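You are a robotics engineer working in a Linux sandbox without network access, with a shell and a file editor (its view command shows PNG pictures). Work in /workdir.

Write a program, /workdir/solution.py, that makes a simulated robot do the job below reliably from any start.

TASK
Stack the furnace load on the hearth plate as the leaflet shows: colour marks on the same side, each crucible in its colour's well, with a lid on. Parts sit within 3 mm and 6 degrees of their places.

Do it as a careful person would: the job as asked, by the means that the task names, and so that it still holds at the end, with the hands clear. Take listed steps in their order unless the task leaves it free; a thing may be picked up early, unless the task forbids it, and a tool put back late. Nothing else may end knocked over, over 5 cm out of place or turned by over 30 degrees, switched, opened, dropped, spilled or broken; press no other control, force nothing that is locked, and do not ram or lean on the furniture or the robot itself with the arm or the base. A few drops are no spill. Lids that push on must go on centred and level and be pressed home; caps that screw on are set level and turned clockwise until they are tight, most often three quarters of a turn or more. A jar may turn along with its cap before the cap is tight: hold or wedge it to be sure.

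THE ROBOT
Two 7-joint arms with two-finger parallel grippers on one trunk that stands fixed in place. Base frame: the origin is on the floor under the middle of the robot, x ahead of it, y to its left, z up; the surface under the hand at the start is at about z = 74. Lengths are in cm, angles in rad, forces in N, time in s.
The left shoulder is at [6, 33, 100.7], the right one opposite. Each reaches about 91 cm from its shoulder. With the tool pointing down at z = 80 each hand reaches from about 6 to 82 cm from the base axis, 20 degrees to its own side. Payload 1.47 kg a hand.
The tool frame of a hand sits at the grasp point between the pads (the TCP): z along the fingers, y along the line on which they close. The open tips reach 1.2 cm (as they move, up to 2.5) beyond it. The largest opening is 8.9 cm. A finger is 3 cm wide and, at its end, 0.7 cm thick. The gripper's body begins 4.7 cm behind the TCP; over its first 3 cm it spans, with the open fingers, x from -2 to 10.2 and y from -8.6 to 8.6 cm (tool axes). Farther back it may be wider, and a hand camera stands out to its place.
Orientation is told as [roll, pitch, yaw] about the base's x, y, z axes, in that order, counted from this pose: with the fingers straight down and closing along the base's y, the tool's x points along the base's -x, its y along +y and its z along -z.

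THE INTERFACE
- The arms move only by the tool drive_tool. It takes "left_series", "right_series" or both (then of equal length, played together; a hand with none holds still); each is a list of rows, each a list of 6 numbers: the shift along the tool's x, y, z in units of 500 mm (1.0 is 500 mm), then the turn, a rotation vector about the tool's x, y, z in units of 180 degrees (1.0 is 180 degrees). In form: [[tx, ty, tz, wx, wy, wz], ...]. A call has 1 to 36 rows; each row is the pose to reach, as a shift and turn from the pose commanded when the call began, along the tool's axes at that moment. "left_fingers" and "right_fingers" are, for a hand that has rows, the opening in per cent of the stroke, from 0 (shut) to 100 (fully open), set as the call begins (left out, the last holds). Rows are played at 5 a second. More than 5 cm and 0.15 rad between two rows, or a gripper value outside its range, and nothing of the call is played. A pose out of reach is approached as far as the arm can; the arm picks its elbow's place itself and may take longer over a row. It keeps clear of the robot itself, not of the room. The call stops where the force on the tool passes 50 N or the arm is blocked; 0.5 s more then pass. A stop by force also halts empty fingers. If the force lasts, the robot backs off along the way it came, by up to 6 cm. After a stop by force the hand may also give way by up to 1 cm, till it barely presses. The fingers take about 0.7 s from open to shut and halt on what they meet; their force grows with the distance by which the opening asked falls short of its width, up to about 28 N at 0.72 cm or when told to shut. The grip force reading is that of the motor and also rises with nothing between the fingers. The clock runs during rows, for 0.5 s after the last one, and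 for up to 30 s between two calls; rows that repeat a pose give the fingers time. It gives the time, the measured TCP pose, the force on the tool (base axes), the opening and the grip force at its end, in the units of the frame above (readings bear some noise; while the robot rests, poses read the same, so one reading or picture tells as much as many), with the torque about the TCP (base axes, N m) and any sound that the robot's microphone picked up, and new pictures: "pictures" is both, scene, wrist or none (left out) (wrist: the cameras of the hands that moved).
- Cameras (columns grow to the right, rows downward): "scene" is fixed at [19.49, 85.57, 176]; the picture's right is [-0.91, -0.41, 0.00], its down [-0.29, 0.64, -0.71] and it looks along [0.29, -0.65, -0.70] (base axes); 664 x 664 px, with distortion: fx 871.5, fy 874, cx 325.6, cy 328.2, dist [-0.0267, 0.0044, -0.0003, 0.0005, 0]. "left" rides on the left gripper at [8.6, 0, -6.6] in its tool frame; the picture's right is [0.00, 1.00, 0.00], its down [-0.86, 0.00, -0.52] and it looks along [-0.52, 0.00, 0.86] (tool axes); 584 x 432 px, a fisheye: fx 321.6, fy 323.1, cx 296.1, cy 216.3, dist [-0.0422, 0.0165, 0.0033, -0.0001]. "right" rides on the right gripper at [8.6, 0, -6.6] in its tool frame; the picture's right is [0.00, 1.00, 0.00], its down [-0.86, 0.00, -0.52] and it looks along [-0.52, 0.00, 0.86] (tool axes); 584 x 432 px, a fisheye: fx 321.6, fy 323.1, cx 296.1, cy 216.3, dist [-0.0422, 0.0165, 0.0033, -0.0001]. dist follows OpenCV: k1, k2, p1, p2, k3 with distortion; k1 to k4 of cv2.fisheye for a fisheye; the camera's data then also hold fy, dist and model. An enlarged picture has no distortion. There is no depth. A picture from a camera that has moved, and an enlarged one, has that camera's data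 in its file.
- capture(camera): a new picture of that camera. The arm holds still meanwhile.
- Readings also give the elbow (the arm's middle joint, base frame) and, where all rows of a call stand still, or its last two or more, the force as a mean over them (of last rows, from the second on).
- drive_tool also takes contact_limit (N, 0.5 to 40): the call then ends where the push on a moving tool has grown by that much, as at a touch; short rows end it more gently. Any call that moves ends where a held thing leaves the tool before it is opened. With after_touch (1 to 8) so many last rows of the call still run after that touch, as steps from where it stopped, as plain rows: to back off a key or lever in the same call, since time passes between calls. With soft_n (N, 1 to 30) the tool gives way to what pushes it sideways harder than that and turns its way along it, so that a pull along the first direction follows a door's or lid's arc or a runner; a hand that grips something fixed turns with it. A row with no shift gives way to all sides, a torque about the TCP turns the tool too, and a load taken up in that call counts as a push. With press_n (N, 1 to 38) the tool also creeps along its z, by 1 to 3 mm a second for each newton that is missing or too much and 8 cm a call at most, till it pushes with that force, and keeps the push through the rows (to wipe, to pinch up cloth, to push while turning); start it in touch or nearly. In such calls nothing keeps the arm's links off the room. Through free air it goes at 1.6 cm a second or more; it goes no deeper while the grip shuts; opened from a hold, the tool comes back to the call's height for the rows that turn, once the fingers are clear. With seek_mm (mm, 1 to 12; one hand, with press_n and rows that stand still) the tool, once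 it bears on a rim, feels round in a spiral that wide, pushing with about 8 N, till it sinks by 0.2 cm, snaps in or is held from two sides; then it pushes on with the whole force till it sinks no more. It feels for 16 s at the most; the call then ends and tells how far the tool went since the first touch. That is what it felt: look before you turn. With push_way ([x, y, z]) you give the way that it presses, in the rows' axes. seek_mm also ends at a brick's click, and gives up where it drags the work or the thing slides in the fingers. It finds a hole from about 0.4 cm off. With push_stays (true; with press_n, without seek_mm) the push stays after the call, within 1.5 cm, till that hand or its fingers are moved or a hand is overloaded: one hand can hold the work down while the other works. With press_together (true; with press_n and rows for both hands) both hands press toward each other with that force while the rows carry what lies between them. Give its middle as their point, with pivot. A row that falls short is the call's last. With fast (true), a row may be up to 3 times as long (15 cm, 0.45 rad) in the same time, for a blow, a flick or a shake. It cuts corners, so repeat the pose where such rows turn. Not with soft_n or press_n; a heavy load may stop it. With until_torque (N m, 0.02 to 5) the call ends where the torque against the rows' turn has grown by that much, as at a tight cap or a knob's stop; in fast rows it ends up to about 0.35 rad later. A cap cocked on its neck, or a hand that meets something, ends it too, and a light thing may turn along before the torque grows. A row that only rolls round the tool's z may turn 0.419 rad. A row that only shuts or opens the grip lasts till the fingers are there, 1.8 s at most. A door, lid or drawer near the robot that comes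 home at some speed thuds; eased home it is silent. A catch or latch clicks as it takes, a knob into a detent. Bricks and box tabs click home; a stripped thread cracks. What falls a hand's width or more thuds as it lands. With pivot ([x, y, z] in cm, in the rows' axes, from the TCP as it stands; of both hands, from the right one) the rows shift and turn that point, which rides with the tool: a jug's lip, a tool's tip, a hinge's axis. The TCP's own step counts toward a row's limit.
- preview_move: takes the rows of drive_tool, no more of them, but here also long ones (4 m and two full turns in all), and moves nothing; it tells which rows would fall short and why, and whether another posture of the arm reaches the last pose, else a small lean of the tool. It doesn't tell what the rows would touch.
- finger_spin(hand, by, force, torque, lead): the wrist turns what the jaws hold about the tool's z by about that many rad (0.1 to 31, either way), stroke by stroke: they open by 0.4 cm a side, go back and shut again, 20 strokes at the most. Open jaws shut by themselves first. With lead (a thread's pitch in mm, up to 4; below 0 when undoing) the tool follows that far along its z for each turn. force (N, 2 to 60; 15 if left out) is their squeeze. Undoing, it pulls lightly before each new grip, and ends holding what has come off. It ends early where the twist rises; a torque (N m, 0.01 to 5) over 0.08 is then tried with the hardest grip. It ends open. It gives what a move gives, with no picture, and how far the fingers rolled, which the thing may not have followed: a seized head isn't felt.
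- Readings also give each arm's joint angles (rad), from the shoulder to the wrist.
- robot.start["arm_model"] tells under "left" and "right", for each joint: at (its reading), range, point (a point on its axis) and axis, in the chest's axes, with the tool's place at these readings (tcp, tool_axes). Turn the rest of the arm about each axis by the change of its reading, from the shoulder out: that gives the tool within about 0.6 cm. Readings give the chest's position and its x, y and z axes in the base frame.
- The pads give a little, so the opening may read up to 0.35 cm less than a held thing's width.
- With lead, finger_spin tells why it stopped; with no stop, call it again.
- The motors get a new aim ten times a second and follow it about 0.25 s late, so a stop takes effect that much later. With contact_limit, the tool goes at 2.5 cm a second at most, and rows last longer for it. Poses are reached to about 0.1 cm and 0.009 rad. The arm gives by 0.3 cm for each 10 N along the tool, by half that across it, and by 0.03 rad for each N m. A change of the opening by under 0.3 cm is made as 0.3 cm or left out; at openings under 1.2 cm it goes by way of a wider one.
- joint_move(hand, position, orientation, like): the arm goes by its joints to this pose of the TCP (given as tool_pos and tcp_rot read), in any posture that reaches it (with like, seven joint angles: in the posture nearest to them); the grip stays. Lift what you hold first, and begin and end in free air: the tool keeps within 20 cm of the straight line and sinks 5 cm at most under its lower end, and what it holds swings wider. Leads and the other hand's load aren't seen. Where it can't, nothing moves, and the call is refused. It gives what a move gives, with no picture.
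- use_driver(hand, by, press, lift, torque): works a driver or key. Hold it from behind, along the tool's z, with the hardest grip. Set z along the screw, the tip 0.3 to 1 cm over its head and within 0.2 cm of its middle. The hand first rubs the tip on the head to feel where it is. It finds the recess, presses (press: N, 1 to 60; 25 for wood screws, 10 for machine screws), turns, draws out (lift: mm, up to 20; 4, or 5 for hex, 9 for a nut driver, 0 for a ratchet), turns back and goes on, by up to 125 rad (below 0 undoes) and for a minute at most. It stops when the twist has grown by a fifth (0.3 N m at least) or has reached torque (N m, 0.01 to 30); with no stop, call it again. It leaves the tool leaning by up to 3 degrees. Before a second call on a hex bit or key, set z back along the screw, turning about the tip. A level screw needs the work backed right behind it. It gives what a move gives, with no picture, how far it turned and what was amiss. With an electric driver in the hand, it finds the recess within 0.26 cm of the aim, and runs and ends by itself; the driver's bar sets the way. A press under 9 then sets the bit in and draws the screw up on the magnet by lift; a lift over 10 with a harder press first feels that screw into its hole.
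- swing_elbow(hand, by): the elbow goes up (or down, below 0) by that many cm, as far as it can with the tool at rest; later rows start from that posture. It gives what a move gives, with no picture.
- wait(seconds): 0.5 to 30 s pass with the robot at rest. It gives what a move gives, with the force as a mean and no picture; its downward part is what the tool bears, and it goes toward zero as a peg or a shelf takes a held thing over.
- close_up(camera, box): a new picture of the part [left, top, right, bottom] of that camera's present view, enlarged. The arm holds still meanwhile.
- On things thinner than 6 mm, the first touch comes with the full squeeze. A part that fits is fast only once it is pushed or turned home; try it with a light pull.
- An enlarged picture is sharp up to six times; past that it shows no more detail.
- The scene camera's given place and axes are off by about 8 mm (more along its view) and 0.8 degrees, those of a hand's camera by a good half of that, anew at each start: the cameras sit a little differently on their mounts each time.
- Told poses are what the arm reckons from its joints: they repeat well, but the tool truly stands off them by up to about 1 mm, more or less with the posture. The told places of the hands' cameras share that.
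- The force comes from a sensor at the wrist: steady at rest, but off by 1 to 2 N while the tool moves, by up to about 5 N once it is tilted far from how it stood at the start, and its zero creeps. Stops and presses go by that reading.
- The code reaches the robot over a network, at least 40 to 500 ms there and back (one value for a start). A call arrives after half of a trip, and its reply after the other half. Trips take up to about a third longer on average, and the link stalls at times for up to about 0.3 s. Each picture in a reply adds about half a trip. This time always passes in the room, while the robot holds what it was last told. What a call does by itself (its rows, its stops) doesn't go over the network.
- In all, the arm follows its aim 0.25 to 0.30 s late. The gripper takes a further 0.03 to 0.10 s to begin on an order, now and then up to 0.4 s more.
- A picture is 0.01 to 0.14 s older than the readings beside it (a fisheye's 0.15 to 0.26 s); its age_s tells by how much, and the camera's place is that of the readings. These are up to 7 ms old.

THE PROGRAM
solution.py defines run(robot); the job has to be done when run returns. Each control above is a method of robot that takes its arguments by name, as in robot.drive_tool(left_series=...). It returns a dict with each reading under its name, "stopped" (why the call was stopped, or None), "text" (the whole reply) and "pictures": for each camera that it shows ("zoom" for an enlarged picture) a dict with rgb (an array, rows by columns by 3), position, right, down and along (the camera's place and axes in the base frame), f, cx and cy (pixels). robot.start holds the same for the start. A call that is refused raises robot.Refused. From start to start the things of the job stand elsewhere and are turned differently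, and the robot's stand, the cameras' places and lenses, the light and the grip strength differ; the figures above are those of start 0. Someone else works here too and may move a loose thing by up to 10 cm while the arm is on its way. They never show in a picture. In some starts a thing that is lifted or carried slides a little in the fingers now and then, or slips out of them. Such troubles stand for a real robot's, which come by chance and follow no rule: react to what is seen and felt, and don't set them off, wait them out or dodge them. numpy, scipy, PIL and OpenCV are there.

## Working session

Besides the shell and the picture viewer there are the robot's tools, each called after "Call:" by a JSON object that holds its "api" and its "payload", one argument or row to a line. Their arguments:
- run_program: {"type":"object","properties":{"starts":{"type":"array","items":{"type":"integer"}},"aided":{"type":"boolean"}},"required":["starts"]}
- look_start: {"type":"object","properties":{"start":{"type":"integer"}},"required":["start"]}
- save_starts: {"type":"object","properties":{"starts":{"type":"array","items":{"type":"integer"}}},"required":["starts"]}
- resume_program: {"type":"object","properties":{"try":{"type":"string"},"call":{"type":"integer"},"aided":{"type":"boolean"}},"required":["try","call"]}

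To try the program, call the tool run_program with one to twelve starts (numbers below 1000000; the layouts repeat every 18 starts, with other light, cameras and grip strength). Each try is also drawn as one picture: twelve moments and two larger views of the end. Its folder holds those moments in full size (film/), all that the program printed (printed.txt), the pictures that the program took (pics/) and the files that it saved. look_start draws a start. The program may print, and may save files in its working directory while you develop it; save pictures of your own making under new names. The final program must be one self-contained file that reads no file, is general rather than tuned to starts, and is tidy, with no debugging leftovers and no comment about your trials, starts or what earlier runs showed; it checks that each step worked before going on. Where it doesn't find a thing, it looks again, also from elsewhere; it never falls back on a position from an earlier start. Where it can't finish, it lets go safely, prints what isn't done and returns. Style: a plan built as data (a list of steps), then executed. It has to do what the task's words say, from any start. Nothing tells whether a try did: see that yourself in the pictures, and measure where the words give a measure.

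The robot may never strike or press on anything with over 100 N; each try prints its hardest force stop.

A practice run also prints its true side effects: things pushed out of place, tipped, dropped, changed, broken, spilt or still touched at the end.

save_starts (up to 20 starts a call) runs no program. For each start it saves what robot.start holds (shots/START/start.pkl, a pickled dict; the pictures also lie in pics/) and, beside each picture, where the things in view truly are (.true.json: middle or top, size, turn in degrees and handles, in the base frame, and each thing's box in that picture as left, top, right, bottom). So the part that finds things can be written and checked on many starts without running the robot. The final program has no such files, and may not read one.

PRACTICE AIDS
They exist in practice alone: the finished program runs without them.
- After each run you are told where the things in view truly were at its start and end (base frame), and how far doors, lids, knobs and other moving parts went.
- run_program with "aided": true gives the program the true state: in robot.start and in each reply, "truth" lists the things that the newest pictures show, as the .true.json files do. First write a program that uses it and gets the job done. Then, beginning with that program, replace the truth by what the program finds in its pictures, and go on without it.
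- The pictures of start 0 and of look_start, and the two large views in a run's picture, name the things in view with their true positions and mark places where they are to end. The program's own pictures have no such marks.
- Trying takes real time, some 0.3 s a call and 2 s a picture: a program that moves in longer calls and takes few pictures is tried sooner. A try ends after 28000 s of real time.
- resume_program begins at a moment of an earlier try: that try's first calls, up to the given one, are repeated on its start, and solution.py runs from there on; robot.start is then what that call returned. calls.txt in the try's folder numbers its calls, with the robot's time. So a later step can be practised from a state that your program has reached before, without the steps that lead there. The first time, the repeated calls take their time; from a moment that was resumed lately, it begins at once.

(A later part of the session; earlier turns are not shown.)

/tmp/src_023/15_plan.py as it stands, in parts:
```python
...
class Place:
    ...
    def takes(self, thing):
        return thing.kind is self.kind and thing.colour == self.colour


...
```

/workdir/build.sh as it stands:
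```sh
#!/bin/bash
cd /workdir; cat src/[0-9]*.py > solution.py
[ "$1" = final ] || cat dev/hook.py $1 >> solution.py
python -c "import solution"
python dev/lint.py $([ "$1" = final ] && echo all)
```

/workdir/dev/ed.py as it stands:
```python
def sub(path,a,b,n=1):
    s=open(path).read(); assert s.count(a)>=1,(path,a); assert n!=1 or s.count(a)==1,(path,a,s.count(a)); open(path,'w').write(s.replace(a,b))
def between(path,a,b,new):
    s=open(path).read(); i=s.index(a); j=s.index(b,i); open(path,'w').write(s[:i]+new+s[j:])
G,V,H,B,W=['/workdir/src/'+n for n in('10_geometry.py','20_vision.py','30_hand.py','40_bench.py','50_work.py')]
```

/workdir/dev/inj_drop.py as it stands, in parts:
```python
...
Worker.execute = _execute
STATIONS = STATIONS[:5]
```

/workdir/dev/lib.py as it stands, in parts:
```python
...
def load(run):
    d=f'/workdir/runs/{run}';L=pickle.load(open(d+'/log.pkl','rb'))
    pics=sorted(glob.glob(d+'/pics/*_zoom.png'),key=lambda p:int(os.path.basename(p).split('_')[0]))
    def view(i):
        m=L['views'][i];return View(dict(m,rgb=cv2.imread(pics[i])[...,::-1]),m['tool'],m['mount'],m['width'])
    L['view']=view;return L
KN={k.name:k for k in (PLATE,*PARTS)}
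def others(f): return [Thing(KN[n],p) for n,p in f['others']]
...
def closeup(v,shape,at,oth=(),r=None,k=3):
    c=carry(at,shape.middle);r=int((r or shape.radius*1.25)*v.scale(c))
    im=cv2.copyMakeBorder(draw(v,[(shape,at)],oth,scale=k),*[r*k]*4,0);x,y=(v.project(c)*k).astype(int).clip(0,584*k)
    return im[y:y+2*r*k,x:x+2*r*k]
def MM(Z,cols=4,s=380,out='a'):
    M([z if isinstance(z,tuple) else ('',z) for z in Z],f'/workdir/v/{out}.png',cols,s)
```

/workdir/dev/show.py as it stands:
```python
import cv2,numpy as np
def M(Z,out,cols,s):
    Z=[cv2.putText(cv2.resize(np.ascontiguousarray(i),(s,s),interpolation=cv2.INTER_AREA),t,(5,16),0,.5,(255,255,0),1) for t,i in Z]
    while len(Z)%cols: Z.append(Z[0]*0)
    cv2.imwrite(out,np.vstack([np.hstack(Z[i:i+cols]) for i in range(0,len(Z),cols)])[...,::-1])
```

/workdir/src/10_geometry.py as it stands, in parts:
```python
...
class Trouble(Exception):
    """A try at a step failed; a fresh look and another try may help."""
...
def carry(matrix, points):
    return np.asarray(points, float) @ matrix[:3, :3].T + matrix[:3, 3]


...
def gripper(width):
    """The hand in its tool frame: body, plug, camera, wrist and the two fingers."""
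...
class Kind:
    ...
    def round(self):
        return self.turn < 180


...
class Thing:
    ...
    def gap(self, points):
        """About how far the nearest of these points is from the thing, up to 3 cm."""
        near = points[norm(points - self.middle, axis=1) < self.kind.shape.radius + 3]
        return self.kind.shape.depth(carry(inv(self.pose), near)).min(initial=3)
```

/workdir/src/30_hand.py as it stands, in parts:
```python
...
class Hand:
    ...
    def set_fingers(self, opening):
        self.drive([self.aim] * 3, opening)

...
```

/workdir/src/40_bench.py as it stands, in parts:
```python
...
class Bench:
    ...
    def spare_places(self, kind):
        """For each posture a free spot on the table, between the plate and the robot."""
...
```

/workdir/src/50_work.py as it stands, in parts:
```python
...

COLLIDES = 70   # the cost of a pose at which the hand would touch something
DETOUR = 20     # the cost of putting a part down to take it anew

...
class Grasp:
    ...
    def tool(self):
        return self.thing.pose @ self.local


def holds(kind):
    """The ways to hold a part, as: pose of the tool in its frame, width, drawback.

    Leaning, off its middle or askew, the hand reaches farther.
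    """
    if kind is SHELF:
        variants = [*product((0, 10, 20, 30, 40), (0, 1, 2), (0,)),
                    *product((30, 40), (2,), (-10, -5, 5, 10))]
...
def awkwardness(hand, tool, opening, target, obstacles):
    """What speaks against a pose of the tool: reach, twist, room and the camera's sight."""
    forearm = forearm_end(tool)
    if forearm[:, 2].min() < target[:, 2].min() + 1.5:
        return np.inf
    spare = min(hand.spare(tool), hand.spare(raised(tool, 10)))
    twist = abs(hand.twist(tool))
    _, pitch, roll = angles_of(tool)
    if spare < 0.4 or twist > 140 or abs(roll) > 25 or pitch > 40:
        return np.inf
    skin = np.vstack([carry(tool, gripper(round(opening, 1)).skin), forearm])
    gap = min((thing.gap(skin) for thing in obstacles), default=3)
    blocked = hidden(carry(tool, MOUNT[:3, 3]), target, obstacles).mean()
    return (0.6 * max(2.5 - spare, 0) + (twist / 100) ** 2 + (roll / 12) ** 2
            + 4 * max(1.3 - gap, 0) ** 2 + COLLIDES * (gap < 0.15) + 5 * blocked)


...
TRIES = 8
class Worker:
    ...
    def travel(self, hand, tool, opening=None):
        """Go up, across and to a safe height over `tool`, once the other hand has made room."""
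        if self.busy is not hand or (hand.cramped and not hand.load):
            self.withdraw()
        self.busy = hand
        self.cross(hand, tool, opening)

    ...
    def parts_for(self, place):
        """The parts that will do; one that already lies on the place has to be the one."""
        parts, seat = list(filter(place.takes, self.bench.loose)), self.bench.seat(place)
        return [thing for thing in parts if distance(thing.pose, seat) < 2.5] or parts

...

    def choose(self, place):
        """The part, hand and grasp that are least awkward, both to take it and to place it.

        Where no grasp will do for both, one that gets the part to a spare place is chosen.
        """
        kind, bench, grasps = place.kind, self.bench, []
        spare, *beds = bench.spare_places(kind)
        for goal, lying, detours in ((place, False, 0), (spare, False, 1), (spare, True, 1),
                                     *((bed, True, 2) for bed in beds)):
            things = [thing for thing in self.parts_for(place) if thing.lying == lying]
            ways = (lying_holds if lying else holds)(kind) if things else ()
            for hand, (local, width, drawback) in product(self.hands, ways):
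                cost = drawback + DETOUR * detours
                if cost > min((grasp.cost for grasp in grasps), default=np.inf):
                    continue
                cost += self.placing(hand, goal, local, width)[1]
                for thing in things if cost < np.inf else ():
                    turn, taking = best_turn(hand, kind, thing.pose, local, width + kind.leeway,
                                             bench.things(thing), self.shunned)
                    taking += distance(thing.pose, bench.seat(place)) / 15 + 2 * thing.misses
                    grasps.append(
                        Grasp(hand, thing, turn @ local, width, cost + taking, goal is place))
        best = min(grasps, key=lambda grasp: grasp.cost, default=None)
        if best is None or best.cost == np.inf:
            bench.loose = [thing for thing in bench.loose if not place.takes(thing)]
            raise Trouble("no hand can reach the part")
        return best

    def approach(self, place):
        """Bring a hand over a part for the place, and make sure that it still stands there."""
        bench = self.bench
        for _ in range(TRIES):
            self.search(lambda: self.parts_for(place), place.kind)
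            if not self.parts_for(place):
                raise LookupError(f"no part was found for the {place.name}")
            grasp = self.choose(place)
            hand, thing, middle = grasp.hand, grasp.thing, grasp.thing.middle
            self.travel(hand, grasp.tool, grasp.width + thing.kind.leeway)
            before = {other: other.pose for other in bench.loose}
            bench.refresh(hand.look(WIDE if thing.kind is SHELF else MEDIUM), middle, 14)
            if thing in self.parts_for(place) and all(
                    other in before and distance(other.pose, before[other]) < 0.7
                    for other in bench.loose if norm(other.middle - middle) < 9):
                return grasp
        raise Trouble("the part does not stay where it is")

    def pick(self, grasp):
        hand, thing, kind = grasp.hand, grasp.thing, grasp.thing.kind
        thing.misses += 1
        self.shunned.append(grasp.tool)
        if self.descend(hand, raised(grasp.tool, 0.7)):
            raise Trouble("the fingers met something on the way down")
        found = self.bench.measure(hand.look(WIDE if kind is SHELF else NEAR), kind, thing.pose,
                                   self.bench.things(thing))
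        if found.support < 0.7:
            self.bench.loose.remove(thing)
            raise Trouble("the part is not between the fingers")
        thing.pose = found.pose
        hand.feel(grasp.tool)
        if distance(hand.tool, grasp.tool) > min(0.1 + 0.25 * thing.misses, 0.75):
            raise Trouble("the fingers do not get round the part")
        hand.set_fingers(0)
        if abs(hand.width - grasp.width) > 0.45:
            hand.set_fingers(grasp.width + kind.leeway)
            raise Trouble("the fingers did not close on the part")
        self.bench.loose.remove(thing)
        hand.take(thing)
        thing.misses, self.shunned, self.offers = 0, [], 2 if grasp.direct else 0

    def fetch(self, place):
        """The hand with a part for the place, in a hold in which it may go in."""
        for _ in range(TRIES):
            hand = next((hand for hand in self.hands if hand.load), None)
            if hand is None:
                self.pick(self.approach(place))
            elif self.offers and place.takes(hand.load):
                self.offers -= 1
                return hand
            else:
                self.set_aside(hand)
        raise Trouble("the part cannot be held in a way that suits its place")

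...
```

```bash
cd /workdir; f(){ echo "=== $1"; awk -v a=$2 -v b=$3 '$1>a && $1<b' runs/$1/out.txt | grep -E 'INJECT|refresh|grasp|TOUCH|!!|LOST' | cut -c1-170 | head -$4; }; f 025_start7 150 480 24; f 025_start12 150 480 24; f 025_start16 150 1000 70
```

```text
=== 025_start7
 173.8   grasp right True [75.81 -36.89 74.59|90.8 0.0 -0.0] tool [  1. -10.  -0.] w 1.6 cost 3.6
 210.8   c70 right {'contact_limit': 4} [59.92, 6.93, 82.65] w 1.61 F [0.3, 0.0, 1.2] TOUCH 
 215.6   v23 refresh gone new prop(73.1,28.3,t90)
 215.6   grasp left False [73.06 28.34 76.13|-178.3 0.0 -90.0] tool [-88.  -0.   0.] w 1.6 cost 128.4
 261.5   c81 left {'contact_limit': 4} [73.18, 23.27, 80.66] w 2.73 F [-0.2, 0.0, 1.9] TOUCH 
 261.5 !! put the fingers met something on the way down
 261.5   grasp left False [73.04 28.27 76.32|-178.4 0.0 -90.0] tool [-88.  -0.   0.] w 1.6 cost 134.4
 272.5   c85 left {'contact_limit': 4} [73.26, 23.21, 80.65] w 2.73 F [-0.2, 0.1, 2.2] TOUCH 
 272.5 !! put the fingers met something on the way down
 272.5   grasp left False [73.04 28.26 76.31|-178.4 0.0 -90.0] tool [-88.  -0.   0.] w 1.6 cost 139.5
 283.6   c89 left {'contact_limit': 4} [73.19, 23.25, 80.68] w 2.73 F [-0.2, -0.1, 1.5] TOUCH 
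 283.6 !! put the fingers met something on the way down
 283.6   grasp left False [73.07 28.23 76.31|-178.6 0.0 -90.0] tool [-89.  -0.   0.] w 1.6 cost 143.6
 295.0   c93 left {'contact_limit': 4} [73.24, 23.24, 80.65] w 2.73 F [-0.3, 0.4, 1.8] TOUCH 
 295.0 !! put the fingers met something on the way down
 295.0   grasp left False [73.07 28.25 76.32|-178.5 0.0 -90.0] tool [-89.  -0.   0.] w 1.6 cost 149.3
 308.0   c97 left {'contact_limit': 4} [73.18, 23.18, 80.64] w 2.73 F [-0.2, 0.1, 1.7] TOUCH 
 308.0 !! put the fingers met something on the way down
 308.0   grasp left False [73.05 28.17 76.60|-178.5 0.0 -90.0] tool [-88.  -0.   0.] w 1.6 cost 153.8
 321.0   c101 left {'contact_limit': 4} [73.16, 23.29, 80.63] w 2.73 F [-0.3, 0.4, 0.7] TOUCH 
 321.0 !! put the fingers met something on the way down
 321.0 !! LOST second prop
 321.0   grasp left True [69.80 24.31 74.47|4.9 -0.0 -0.0] tool [  5. -20.  -0.] w 2.7 cost 4.5
 345.3 !! INJECT drop red crucible [67.98 23.75 85.70|-0.3 22.5 -14.8]
=== 025_start12
 171.5   grasp right True [75.57 -37.20 74.64|87.0 0.0 -0.0] tool [ -3. -10.  -0.] w 1.6 cost 3.8
 204.1   c73 right {'contact_limit': 4} [63.09, 9.84, 82.63] w 1.58 F [-0.1, 0.1, 0.3] TOUCH 
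 206.8   grasp left False [75.22 26.81 75.28|164.9 88.2 -30.9] tool [ 14. -58.   2.] w 3.8 cost 106.4
 225.8   c82 left {'contact_limit': 4} [68.68, 24.99, 78.19] w 4.9 F [0.6, -0.4, 0.7] TOUCH 
 225.8 !! put the fingers met something on the way down
 225.8   grasp left False [75.30 26.91 75.16|165.1 88.2 -30.9] tool [ 14. -58.   2.] w 3.8 cost 110.7
 238.0   c86 left {'contact_limit': 4} [68.6, 24.82, 78.17] w 4.9 F [1.1, -0.6, 1.0] TOUCH 
 238.0 !! put the fingers met something on the way down
 238.0   grasp left False [75.27 26.88 75.17|165.1 88.2 -30.9] tool [ 15. -58.   2.] w 3.8 cost 116.3
 250.3   c90 left {'contact_limit': 4} [68.59, 24.86, 78.16] w 4.9 F [1.1, -0.3, 1.3] TOUCH 
 250.3 !! put the fingers met something on the way down
 250.3   grasp left False [75.27 26.86 75.16|165.1 88.2 -30.9] tool [ 14. -58.   2.] w 3.8 cost 121.3
 263.9   c94 left {'contact_limit': 4} [68.55, 24.9, 78.16] w 4.9 F [0.6, -0.6, 1.7] TOUCH 
 263.9 !! put the fingers met something on the way down
 263.9   grasp left False [75.28 26.86 75.18|165.1 88.2 -30.9] tool [ 14. -58.   2.] w 3.8 cost 126.2
 277.5   c98 left {'contact_limit': 4} [68.61, 24.88, 78.17] w 4.9 F [0.6, -0.5, 1.3] TOUCH 
 277.5 !! put the fingers met something on the way down
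 277.5   grasp left False [75.27 26.85 75.19|165.0 88.2 -30.9] tool [ 14. -58.   2.] w 3.8 cost 131.4
 290.7   c102 left {'contact_limit': 4} [68.65, 24.95, 78.2] w 4.9 F [1.1, -0.4, 1.3] TOUCH 
 290.7 !! put the fingers met something on the way down
 290.7 !! LOST second prop
 290.7   grasp left True [58.12 31.32 74.57|-0.3 8.5 12.8] tool [-46.  15.   3.] w 2.7 cost 2.3
 298.0   grasp left True [58.54 30.50 74.24|0.3 0.0 0.0] tool [0. 0. 0.] w 2.7 cost 2.0
 317.3 !! INJECT drop red crucible [56.74 29.89 85.33|2.3 0.8 14.8]
=== 025_start16
 150.4 !! INJECT drop first prop [74.55 34.31 86.05|0.2 -16.0 15.3]
 156.1   v16 refresh gone new prop(72.3,33.5,t90)
 156.1 !! put injected
 187.1   grasp right True [70.92 -37.36 74.67|94.1 -0.0 -0.0] tool [ 4. -0.  0.] w 1.6 cost 3.3
 225.0   c75 right {'contact_limit': 4} [56.62, 7.04, 82.39] w 1.6 F [-0.1, 0.0, 0.6] TOUCH 
 228.0   grasp left False [72.28 33.46 75.38|-173.0 90.0 2.2] tool [  5. -60.  -0.] w 3.8 cost 111.5
 246.4   c84 left {'contact_limit': 4} [65.38, 32.82, 79.41] w 4.88 F [0.2, 0.6, -0.8] TOUCH 
 246.4 !! put the fingers met something on the way down
 246.4   grasp left False [72.32 33.35 75.37|-169.7 90.0 5.8] tool [  5. -60.  -0.] w 3.8 cost 117.0
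 262.3   c89 left {'contact_limit': 4} [65.32, 32.72, 79.47] w 4.88 F [0.0, 0.6, -1.3] TOUCH 
 262.3 !! put the fingers met something on the way down
 262.3   grasp left False [72.34 33.37 75.36|-171.1 90.0 4.3] tool [  5. -60.  -0.] w 3.8 cost 122.6
 280.2   c95 left {'contact_limit': 4} [65.32, 32.97, 79.27] w 4.88 F [0.4, 0.8, -0.7] TOUCH 
 280.2 !! put the fingers met something on the way down
 280.2   grasp left False [72.29 33.32 75.24|-127.8 86.8 47.7] tool [  8. -58.  -4.] w 3.8 cost 127.0
 298.2   c100 left {'contact_limit': 4} [65.31, 32.79, 79.26] w 4.88 F [0.4, 0.8, -0.4] TOUCH 
 298.2 !! put the fingers met something on the way down
 298.2   grasp left False [72.30 33.34 75.23|-127.7 86.8 47.7] tool [  8. -58.  -4.] w 3.8 cost 132.3
 316.7   c106 left {'contact_limit': 4} [65.27, 32.84, 79.41] w 4.88 F [0.2, 0.6, -0.8] TOUCH 
 316.7 !! put the fingers met something on the way down
 316.7 !! choose no hand can reach the part
 316.7 !! put no hand can reach the part
 316.7 !! LOST second prop
 316.7   grasp left True [73.58 24.06 74.42|1.2 -0.0 -0.0] tool [ 1. -0. -0.] w 2.7 cost 2.1
 347.1 !! INJECT drop red crucible [73.94 27.26 85.88|1.0 -14.6 16.8]
 352.6   v30 refresh gone new red(73.0,27.0,t88)
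 352.6 !! put injected
 390.5   grasp left False [73.00 26.98 75.85|86.1 88.0 -0.0] tool [86. 28. -0.] w 2.7 cost 22.7
 417.2 !! set aside
 435.4   c138 left {'contact_limit': 4} [43.46, -3.44, 77.78] w 2.69 F [0.3, 1.5, -0.8] TOUCH 
 438.5   grasp left True [44.77 -4.71 74.27|-43.7 -0.2 -0.1] tool [-44.  -0.  -0.] w 2.7 cost 1.2
 474.8   c156 left {'contact_limit': 4} [56.77, 2.64, 79.87] w 2.64 F [-0.2, 0.4, 0.7] TOUCH 
 477.8   grasp left True [57.78 30.99 74.57|0.1 16.6 3.1] tool [-0.  7.  3.] w 2.7 cost 3.0
 484.2   v40 refresh gone lid(58.8,24.3,t0) pink(63.3,29.0,t0) green(57.8,31.0,t17) ring(65.0,37.0,t0) new pink(62.4,29.1,t0) green(58.0,31.0,t0) lid(57.8,24.4,t0) ring(6
 484.2   grasp left True [57.95 30.95 74.61|-0.1 0.0 0.0] tool [-0.  0.  0.] w 2.7 cost 2.4
 509.3 !! INJECT drop green crucible [58.09 27.87 85.84|1.6 -16.3 -15.3]
 515.0   v43 refresh gone lid(65.3,16.3,t0) lid(54.2,16.3,t17) lid(57.8,24.4,t0) new lid(58.4,23.5,t0) lid(64.3,16.4,t0) lid(53.1,16.4,t14) green(55.8,28.2,t88)
 515.0 !! put injected
 560.7   grasp left False [55.79 28.24 75.82|-92.1 88.0 -0.0] tool [-92.  28.  -0.] w 2.7 cost 101.8
 581.2   c186 left {'contact_limit': 4} [55.86, 24.7, 79.28] w 3.76 F [-0.8, -0.2, 0.9] TOUCH 
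 581.2 !! put the fingers met something on the way down
 581.2   grasp right False [55.80 28.28 75.81|-92.2 88.0 -0.0] tool [ 88. -58.   0.] w 2.7 cost 104.7
 607.4   c193 right {'contact_limit': 4} [55.63, 23.93, 78.34] w 3.84 F [-0.6, -0.3, 1.6] TOUCH 
 607.4 !! put the fingers met something on the way down
 607.4   grasp left False [55.83 28.20 75.80|-92.5 88.0 -0.0] tool [-92.  28.  -0.] w 2.7 cost 108.7
 633.0   c200 left {'contact_limit': 4} [55.7, 24.81, 79.36] w 3.76 F [-0.9, -0.2, 1.2] TOUCH 
 633.0 !! put the fingers met something on the way down
 633.0   grasp right False [55.84 28.30 75.74|-92.2 88.0 -0.0] tool [ 88. -58.   0.] w 2.7 cost 112.2
 648.8   v49 refresh gone new prop(53.4,25.2,t2)
 648.8   grasp right False [55.79 28.25 75.61|-92.2 88.0 -0.0] tool [ 88. -58.   0.] w 2.7 cost 117.7
 663.9   c209 right {'contact_limit': 4} [55.57, 23.87, 78.33] w 3.84 F [-0.9, -0.4, 1.2] TOUCH 
 663.9 !! put the fingers met something on the way down
 663.9   grasp right False [55.79 28.22 75.78|-92.6 88.0 -0.0] tool [ 87. -58.   0.] w 2.7 cost 122.6
 677.1   c215 right {'contact_limit': 4} [55.6, 24.06, 78.15] w 3.84 F [-0.9, -0.3, 1.2] TOUCH 
 677.1 !! put the fingers do not get round the part
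 677.1 !! LOST green crucible
 677.1   grasp right True [65.19 -37.82 74.23|-0.0 0.0 0.0] tool [-0.  0.  0.] w 2.7 cost 2.1
 699.0 !! INJECT drop yellow crucible [64.84 -37.19 85.60|0.8 4.6 11.4]
 705.2   v55 refresh gone new yellow(65.5,-37.6,t88)
 705.2 !! put injected
 733.8   grasp right False [65.45 -37.55 75.90|96.2 88.0 -0.0] tool [96. 28. -0.] w 2.7 cost 29.3
 750.9 !! put the part is not between the fingers
 759.1   v60 refresh gone new yellow(65.4,-37.6,t88)
 759.1   grasp right False [65.44 -37.58 75.89|96.2 88.0 0.0] tool [96. 28.  0.] w 2.7 cost 33.1
 797.8 !! put the part is not between the fingers
 806.0   v63 refresh gone black(52.8,28.3,t0) new yellow(65.4,-37.6,t88) black(64.8,-31.9,t88)
 806.0   grasp right False [65.43 -37.60 75.52|96.2 88.0 0.0] tool [96. 28.  0.] w 2.7 cost 36.5
 830.9   grasp right False [65.43 -37.60 75.52|96.2 88.0 0.0] tool [96. 28.  0.] w 2.7 cost 36.5
 842.9 !! put the part is not between the fingers
 888.1   v68 refresh gone prop(53.4,25.2,t2) black(64.9,-32.0,t88) new black(52.7,28.2,t0)
```

```bash
cd /workdir; grep -h " grasp " runs/01[5-7]_*/out.txt runs/023_*/out.txt | awk '{print $NF}' | sort -n | tail -8 | tr '\n' ' '; awk '$1>733 && $1<845' runs/025_start16/out.txt | grep -E "measure|contact" | cut -c1-170; cat > dev/t56.py <<'E'
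import sys; sys.path.insert(0,'dev')
from lib import *
Z=[]
L=load('025_start16')
for i,k,p in((58,'crucible',(65.4,-37.6)),(59,'crucible',(65.4,-37.6)),(62,'crucible',(65.4,-37.6)),(63,'crucible',(64.8,-31.9)),(49,'prop',(53.4,25.2)),(67,'crucible',(65.4,-37.6))):
    F=[f for f in L['fits'] if f['view']==i and f['kind']==k and norm(f['pose'][:2,3]-p)<1.5]
    if not F: continue
    f=max(F,key=lambda f:f['support']); v=L['view'](i)
    print(i,f['pose'][:3,3],f['support'],f['share'],f['who'])
    Z.append((f'v{i}',closeup(v,KN[k].shape,f['pose'],others(f),r=4)))
MM(Z,3,400)
E
python dev/t56.py
```

```text
10.7 11.8 11.9 12.0 12.0 13.9 21.3 44.2  750.9   c237 right {'contact_limit': 4} [65.06, -34.18, 78.53] w 3.81 F [0.2, -0.4, -0.2]  
 750.9     v59 measure crucible [65.47 -37.64 75.87|96.2 88.0 -0.0] d [0. 0. 0.] tool [-1.82  0.02  3.99] s0.00 sh0.00
 750.9     v59 measure crucible [65.66 -38.88 75.47|96.2 88.0 -0.0] d [0. 0. 0.] tool [-2.74  0.07  4.93] s0.00 sh0.00
 797.8   c248 right {'contact_limit': 4} [65.04, -34.15, 78.46] w 3.76 F [0.3, -0.3, 0.0]  
 797.8     v62 measure crucible [65.45 -37.66 75.87|96.2 88.0 0.0] d [0. 0. 0.] tool [-1.89  0.02  3.95] s0.00 sh0.00
 797.8     v62 measure crucible [65.65 -38.93 75.47|96.2 88.0 0.0] d [0. 0. 0.] tool [-2.84  0.08  4.91] s0.00 sh0.00
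 842.9   c260 right {'contact_limit': 4} [65.04, -34.19, 78.08] w 3.81 F [0.1, -0.4, 0.2]  
 842.9     v66 measure crucible [65.26 -36.50 75.87|96.2 88.0 0.0] d [0. 0. 0.] tool [-1.   -0.03  3.04] s0.00 sh0.00
 842.9     v66 measure crucible [65.46 -37.76 75.47|96.2 88.0 0.0] d [0. 0. 0.] tool [-1.95  0.03  4.  ] s0.00 sh0.00
59 [ 65.469 -37.642  75.869] 0.0 0.0 ['measure', 'pick', 'fetch', 'put', 'run']
62 [ 65.45  -37.658  75.869] 0.0 0.0 ['measure', 'pick', 'fetch', 'put', 'run']
63 [ 64.804 -31.367  74.63 ] 1.0 1.0 ['measure', 'recognise', 'refresh', 'scout', 'search']
49 [53.44  25.21  74.518] 0.8918918918918919 0.5611510791366906 ['measure', 'recognise', 'discover', 'refresh', 'approach']
67 [ 65.279 -36.518  77.558] 0.5743243243243243 1.0 ['measure', 'recognise', 'discover', 'refresh', 'scout']
```

View /workdir/v/a.png

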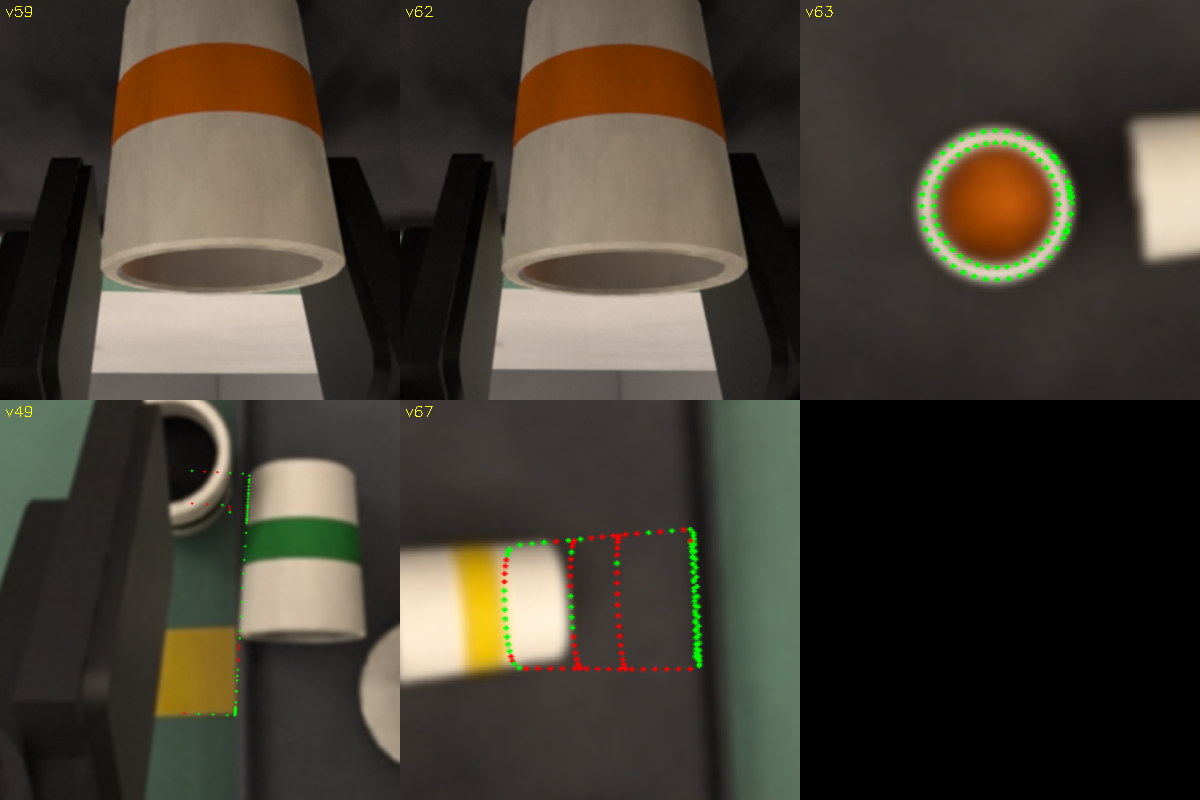

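```bash
cd /workdir; cp -r src /tmp/src_025; python - <<'E'
import sys; sys.path.insert(0,'dev')
from ed import *
sub(W,'''        return self.thing.pose @ self.local

''','''        return self.thing.pose @ self.local

    @property
    def opening(self):
        return self.width + self.thing.kind.leeway

    def touches(self, thing):
        return thing.gap(carry(self.tool, gripper(round(self.opening, 1)).skin)) < TOUCHING

''')
sub(W,'''COLLIDES = 70   # the cost of a pose at which the hand would touch something
''','''TOUCHING = 0.15     # at this gap the hand may touch a thing
COLLIDES = 70       # the cost of a pose at which it does
''')
sub(W,'''DETOUR = 20     # the''','''DETOUR = 20         # the''')
sub(W,'(gap < 0.15)','(gap < TOUCHING)')
sub(W,'    def choose(self, place):','    def choose(self, place, parts):')
sub(W,'''[thing for thing in self.parts_for(place) if thing.lying == lying]''','''[thing for thing in parts if thing.lying == lying]''')
sub(W,'''[thing for thing in bench.loose if not place.takes(thing)]''','''[thing for thing in bench.loose if thing not in parts]''')
sub(W,'''            grasp = self.choose(place)
''','''            grasp = self.choose(place, self.parts_for(place))
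''')
sub(W,'''self.travel(hand, grasp.tool, grasp.width + thing.kind.leeway)''','''self.travel(hand, grasp.tool, grasp.opening)''')
sub(W,'''hand.set_fingers(grasp.width + kind.leeway)''','''hand.set_fingers(grasp.opening)''')
sub(W,'''        if found.support < 0.7:
            self.bench.loose.remove(thing)
            raise Trouble("the part is not between the fingers")
        thing.pose = found.pose
''','''        if found.support > 0.7:
            thing.pose = found.pose
        elif found.share > 0.15:
            self.bench.loose.remove(thing)
            raise Trouble("the part is not between the fingers")
''')
sub(W,'''    def pick(self, grasp):
''','''    def unblocked(self, grasp):
        """The grasp or, if another part is in its way, one to take that part aside."""
        for thing in self.bench.loose:
            if thing is not grasp.thing and thing.kind.grips and grasp.touches(thing):
                other = self.choose(self.bench.spare_places(thing.kind)[0], [thing])
                if other.cost < COLLIDES:
                    self.travel(other.hand, other.tool, other.opening)
                    return other
        return grasp

    def pick(self, grasp):
''')
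sub(W,'self.pick(self.approach(place))','self.pick(self.unblocked(self.approach(place)))')
sub(W,'''        for _ in range(TRIES):
            hand = next(''','''        for _ in range(2 * TRIES):
            hand = next(''')
E
./build.sh final; grep -h "measure" runs/023_*/out.txt | awk '{print $NF}' | sort | uniq -c | head -5;  sed -i 's/^STATIONS = STATIONS\[:5\]/STATIONS = STATIONS[:3]/' dev/inj_drop.py; ./build.sh dev/inj_drop.py
```

```text
unused ['self', 'thing']
unused members []
long []
      1 -0.58]
      1 N
      2 one
      2 sh0.68
      4 sh0.69
```

Call:
{"api": "run_program", "payload": {
  "starts": [7,12,16,9,13]
}}

```text
start 7: the program ran to its end; ended at 745 s after 314 calls; force stops 0; side effects: none; picture: runs/026_start7/film.png
truly, at the start (base frame, cm): hearth plate middle [61.2, -4.6, 75.5], turned -86.0 degrees; kiln shelf middle [75.1, -2.2, 75.1], turned -85.0 degrees; kiln prop middle [73.6, 29.6, 78.4], turned -2.0 degrees; kiln prop middle [75.8, -36.9, 78.4], turned -90.0 degrees; firing ring middle [70.0, 36.9, 75.0], turned -90.0 degrees; red powder crucible middle [70.0, 24.3, 76.4], turned -90.0 degrees; crucible lid middle [64.1, 26.3, 75.5], turned 91.0 degrees; green powder crucible middle [58.7, 24.8, 76.0], turned 103.0 degrees; crucible lid middle [68.6, 18.1, 75.5], turned -171.0 degrees; yellow powder crucible middle [70.0, -36.9, 76.4], turned -90.0 degrees; crucible lid middle [69.8, 30.0, 75.5], turned -101.0 degrees; blue powder crucible middle [63.8, -24.1, 76.4], turned -90.0 degrees; crucible lid middle [76.2, 17.9, 75.5], turned -90.0 degrees; black powder crucible middle [65.0, 31.3, 76.4], turned -168.0 degrees; crucible lid middle [63.8, -36.9, 75.5], turned -90.0 degrees;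 pink powder crucible middle [58.7, 16.6, 76.0], turned -114.0 degrees
truly, at the end (base frame, cm): hearth plate middle [61.2, -4.6, 75.5], turned -86.0 degrees; kiln shelf middle [75.1, -2.2, 75.1], turned -85.0 degrees; kiln prop middle [62.1, -16.1, 79.2], turned -86.0 degrees; kiln prop middle [60.3, 6.9, 79.2], turned -86.0 degrees; firing ring middle [70.0, 36.9, 75.0], turned -90.0 degrees; red powder crucible middle [60.7, 2.5, 77.5], turned 146.0 degrees; crucible lid middle [64.1, 26.3, 75.5], turned 91.0 degrees; green powder crucible middle [61.1, -2.3, 77.5], turned 47.0 degrees; crucible lid middle [68.1, 17.5, 75.5], turned -168.0 degrees; yellow powder crucible middle [61.4, -7.0, 77.5], turned -44.0 degrees; crucible lid middle [67.1, 29.7, 75.7], turned -129.0 degrees; blue powder crucible middle [61.8, -11.8, 77.5], turned 66.0 degrees; crucible lid middle [76.2, 17.9, 75.5], turned -90.0 degrees; black powder crucible middle [62.6, 32.0, 76.4], turned -165.0 degrees; crucible lid middle [63.8, -36.9, 75.5], turned -90.0 degrees; pink powder crucible middle [58.7, 16.6, 76.0], turned -114.0 degrees

start 12: the program ran to its end; ended at 753 s after 328 calls; force stops 0; side effects: none; picture: runs/026_start12/film.png
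truly, at the start (base frame, cm): hearth plate middle [63.8, -1.8, 75.5], turned -88.0 degrees; kiln shelf middle [76.5, -3.0, 75.1], turned -90.0 degrees; kiln prop middle [76.1, 24.1, 78.4], turned -163.0 degrees; kiln prop middle [75.5, -37.2, 78.4], turned -94.0 degrees; firing ring middle [70.0, 36.9, 75.0], turned -90.0 degrees; red powder crucible middle [58.6, 30.6, 76.0], turned 157.0 degrees; crucible lid middle [68.8, 24.8, 75.5], turned 55.0 degrees; green powder crucible middle [77.6, 31.3, 76.4], turned -116.0 degrees; crucible lid middle [70.0, 17.9, 75.5], turned -90.0 degrees; yellow powder crucible middle [69.7, -36.9, 76.4], turned -94.0 degrees; crucible lid middle [65.3, 19.0, 75.5], turned 80.0 degrees; blue powder crucible middle [64.3, -23.7, 76.4], turned -94.0 degrees; crucible lid middle [76.0, 16.1, 75.6], turned -94.0 degrees; black powder crucible middle [58.4, 22.3, 76.0], turned -129.0 degrees; crucible lid middle [63.5, -36.4, 75.5], turned -94.0 degrees; pink powder crucible middle [68.2, 30.6, 76.4], turned -107.0 degrees
truly, at the end (base frame, cm): hearth plate middle [63.8, -1.8, 75.5], turned -88.0 degrees; kiln shelf middle [76.5, -3.0, 75.1], turned -90.0 degrees; kiln prop middle [64.1, -13.4, 79.2], turned -88.0 degrees; kiln prop middle [63.4, 9.8, 79.2], turned -88.0 degrees; firing ring middle [70.0, 37.3, 75.0], turned -90.0 degrees; red powder crucible middle [63.5, 5.3, 77.5], turned 108.0 degrees; crucible lid middle [51.9, -2.1, 75.1], turned -63.0 degrees; green powder crucible middle [63.7, 0.6, 77.5], turned 128.0 degrees; crucible lid middle [70.1, 18.3, 75.5], turned -90.0 degrees; yellow powder crucible middle [63.9, -4.1, 77.5], turned -24.0 degrees; crucible lid middle [65.4, 19.4, 75.5], turned 80.0 degrees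; blue powder crucible middle [64.0, -9.0, 77.5], turned -49.0 degrees; crucible lid middle [76.1, 16.6, 75.6], turned -94.0 degrees; black powder crucible middle [58.4, 22.3, 76.0], turned -129.0 degrees; crucible lid middle [63.5, -36.4, 75.5], turned -94.0 degrees; pink powder crucible middle [52.3, -12.2, 76.0], turned -107.0 degrees

start 16: the program ran to its end; ended at 2039 s after 400 calls; force stops 0; side effects: fl blue is still touched; fl purple is still touched; picture: runs/026_start16/film.png
truly, at the start (base frame, cm): hearth plate middle [56.7, -4.6, 75.5], turned -89.0 degrees; kiln shelf middle [69.3, -3.6, 75.1], turned -94.0 degrees; kiln prop middle [73.5, 30.4, 78.4], turned 0.0 degrees; kiln prop middle [70.9, -37.4, 78.4], turned -87.0 degrees; firing ring middle [65.0, 36.9, 75.0], turned -90.0 degrees; red powder crucible middle [73.3, 24.1, 76.4], turned 128.0 degrees; crucible lid middle [58.8, 24.3, 75.5], turned -90.0 degrees; green powder crucible middle [58.8, 30.7, 76.4], turned -90.0 degrees; crucible lid middle [65.2, 16.2, 75.6], turned 71.0 degrees; yellow powder crucible middle [65.1, -37.7, 76.4], turned -87.0 degrees; crucible lid middle [53.8, 16.2, 75.3], turned -67.0 degrees; blue powder crucible middle [58.2, -25.3, 76.4], turned -87.0 degrees; crucible lid middle [73.5, 18.5, 75.6], turned 129.0 degrees; black powder crucible middle [53.2, 28.2, 76.0], turned -179.0 degrees; crucible lid middle [58.9, -38.1, 75.5], turned -87.0 degrees; pink powder crucible middle [63.5, 29.0, 76.4], turned 1.0 degrees
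truly, at the end (base frame, cm): hearth plate middle [56.7, -4.6, 75.5], turned -89.0 degrees; kiln shelf middle [69.3, -3.6, 75.1], turned -94.0 degrees; kiln prop middle [69.1, 33.1, 75.4], turned 47.0 degrees; kiln prop middle [56.6, 7.0, 79.2], turned -89.0 degrees; firing ring middle [65.0, 36.9, 75.0], turned -90.0 degrees; red powder crucible middle [56.7, 2.6, 77.5], turned 65.0 degrees; crucible lid middle [60.1, 21.9, 75.5], turned -101.0 degrees; green powder crucible middle [56.8, -2.2, 77.5], turned 3.0 degrees; crucible lid middle [65.2, 16.2, 75.6], turned 71.0 degrees; yellow powder crucible middle [44.1, -11.6, 75.5], turned -53.0 degrees; crucible lid middle [53.8, 16.2, 75.3], turned -67.0 degrees; blue powder crucible middle [36.7, -18.3, 77.3], turned 117.0 degrees; crucible lid middle [73.5, 18.5, 75.6], turned 129.0 degrees; black powder crucible middle [53.2, 28.2, 76.0], turned -179.0 degrees; crucible lid middle [58.9, -38.1, 75.5], turned -87.0 degrees; pink powder crucible middle [44.7, -4.8, 76.0], turned -71.0 degrees
LOST second prop the fingers met something on the way down
LOST yellow crucible no part was found for the yellow crucible
LOST blue crucible the right arm fell short

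start 9: the program ran to its end; ended at 681 s after 290 calls; force stops 0; side effects: fl blue is still touched; picture: runs/026_start9/film.png
truly, at the start (base frame, cm): hearth plate middle [58.1, -13.4, 75.5], turned -98.0 degrees; kiln shelf middle [71.5, -13.0, 75.1], turned -90.0 degrees; kiln prop middle [71.3, 20.4, 78.4], turned -89.0 degrees; kiln prop middle [70.8, -46.9, 78.4], turned -90.0 degrees; firing ring middle [65.4, 26.5, 75.0], turned -89.0 degrees; red powder crucible middle [71.8, 15.8, 76.4], turned 61.0 degrees; crucible lid middle [53.8, 21.0, 75.1], turned -117.0 degrees; green powder crucible middle [64.9, 7.8, 76.4], turned -121.0 degrees; crucible lid middle [65.5, 18.5, 75.5], turned 9.0 degrees; yellow powder crucible middle [65.0, -46.9, 76.4], turned -90.0 degrees; crucible lid middle [53.8, 10.1, 75.1], turned 93.0 degrees; blue powder crucible middle [58.8, -34.1, 76.4], turned -90.0 degrees; crucible lid middle [73.8, 6.0, 75.5], turned -33.0 degrees; black powder crucible middle [59.5, 7.4, 76.4], turned -89.0 degrees; crucible lid middle [58.8, -46.9, 75.5], turned -90.0 degrees; pink powder crucible middle [60.8, 15.0, 76.4], turned 119.0 degrees
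truly, at the end (base frame, cm): hearth plate middle [58.1, -13.4, 75.5], turned -98.0 degrees; kiln shelf middle [71.5, -13.0, 75.1], turned -90.0 degrees; kiln prop middle [59.8, -2.0, 79.2], turned -98.0 degrees; kiln prop middle [56.5, -25.0, 79.2], turned -98.0 degrees; firing ring middle [65.4, 26.5, 75.0], turned -89.0 degrees; red powder crucible middle [59.2, -6.4, 77.5], turned -21.0 degrees; crucible lid middle [53.8, 21.0, 75.1], turned -117.0 degrees; green powder crucible middle [58.5, -11.1, 77.5], turned -132.0 degrees; crucible lid middle [65.5, 18.5, 75.5], turned 9.0 degrees; yellow powder crucible middle [57.8, -15.8, 77.5], turned -113.0 degrees; crucible lid middle [53.8, 10.1, 75.1], turned 93.0 degrees; blue powder crucible middle [51.6, -59.9, 95.6], turned 30.0 degrees; crucible lid middle [73.8, 6.0, 75.5], turned -33.0 degrees; black powder crucible middle [59.5, 7.4, 76.4], turned -89.0 degrees; crucible lid middle [58.9, -46.8, 75.5], turned -88.0 degrees; pink powder crucible middle [60.8, 15.0, 76.4], turned 119.0 degrees
LOST blue crucible the right arm was stopped: stopped in row 2 (right hand): the arm was blocked (arm near the robot's body); the commanded pose is now the measured one

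start 13: the program ran to its end; ended at 688 s after 296 calls; force stops 0; side effects: none; picture: runs/026_start13/film.png
truly, at the start (base frame, cm): hearth plate middle [62.6, -12.2, 75.5], turned -91.0 degrees; kiln shelf middle [76.5, -13.0, 75.1], turned -90.0 degrees; kiln prop middle [75.8, 20.7, 78.4], turned -90.0 degrees; kiln prop middle [74.2, -47.0, 78.4], turned -90.0 degrees; firing ring middle [70.0, 26.9, 75.0], turned -90.0 degrees; red powder crucible middle [75.9, 16.4, 76.4], turned -156.0 degrees; crucible lid middle [63.8, 14.3, 75.5], turned -90.0 degrees; green powder crucible middle [61.7, 19.5, 76.4], turned -162.0 degrees; crucible lid middle [72.0, 6.2, 75.6], turned 34.0 degrees; yellow powder crucible middle [68.4, -47.0, 76.4], turned -90.0 degrees; crucible lid middle [78.1, 7.3, 75.5], turned 174.0 degrees; blue powder crucible middle [62.2, -34.2, 76.4], turned -90.0 degrees; crucible lid middle [58.8, 11.9, 75.3], turned 143.0 degrees; black powder crucible middle [63.8, 7.9, 76.4], turned -90.0 degrees; crucible lid middle [62.2, -47.0, 75.5], turned -90.0 degrees; pink powder crucible middle [70.0, 20.7, 76.4], turned -90.0 degrees
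truly, at the end (base frame, cm): hearth plate middle [62.6, -12.2, 75.5], turned -91.0 degrees; kiln shelf middle [76.5, -13.0, 75.1], turned -90.0 degrees; kiln prop middle [62.5, -23.8, 79.2], turned -91.0 degrees; kiln prop middle [62.9, -0.6, 79.2], turned -91.0 degrees; firing ring middle [70.0, 26.9, 75.0], turned -90.0 degrees; red powder crucible middle [62.8, -5.0, 77.5], turned 139.0 degrees; crucible lid middle [63.8, 14.3, 75.5], turned -90.0 degrees; green powder crucible middle [62.7, -9.8, 77.5], turned 50.0 degrees; crucible lid middle [72.0, 6.2, 75.6], turned 34.0 degrees; yellow powder crucible middle [62.7, -14.6, 77.5], turned -19.0 degrees; crucible lid middle [78.1, 7.3, 75.5], turned 174.0 degrees; blue powder crucible middle [62.5, -19.4, 77.5], turned -19.0 degrees; crucible lid middle [58.8, 11.9, 75.3], turned 143.0 degrees; black powder crucible middle [63.8, 7.9, 76.4], turned -90.0 degrees; crucible lid middle [62.2, -47.0, 75.5], turned -90.0 degrees; pink powder crucible middle [70.0, 20.7, 76.4], turned -90.0 degrees
```

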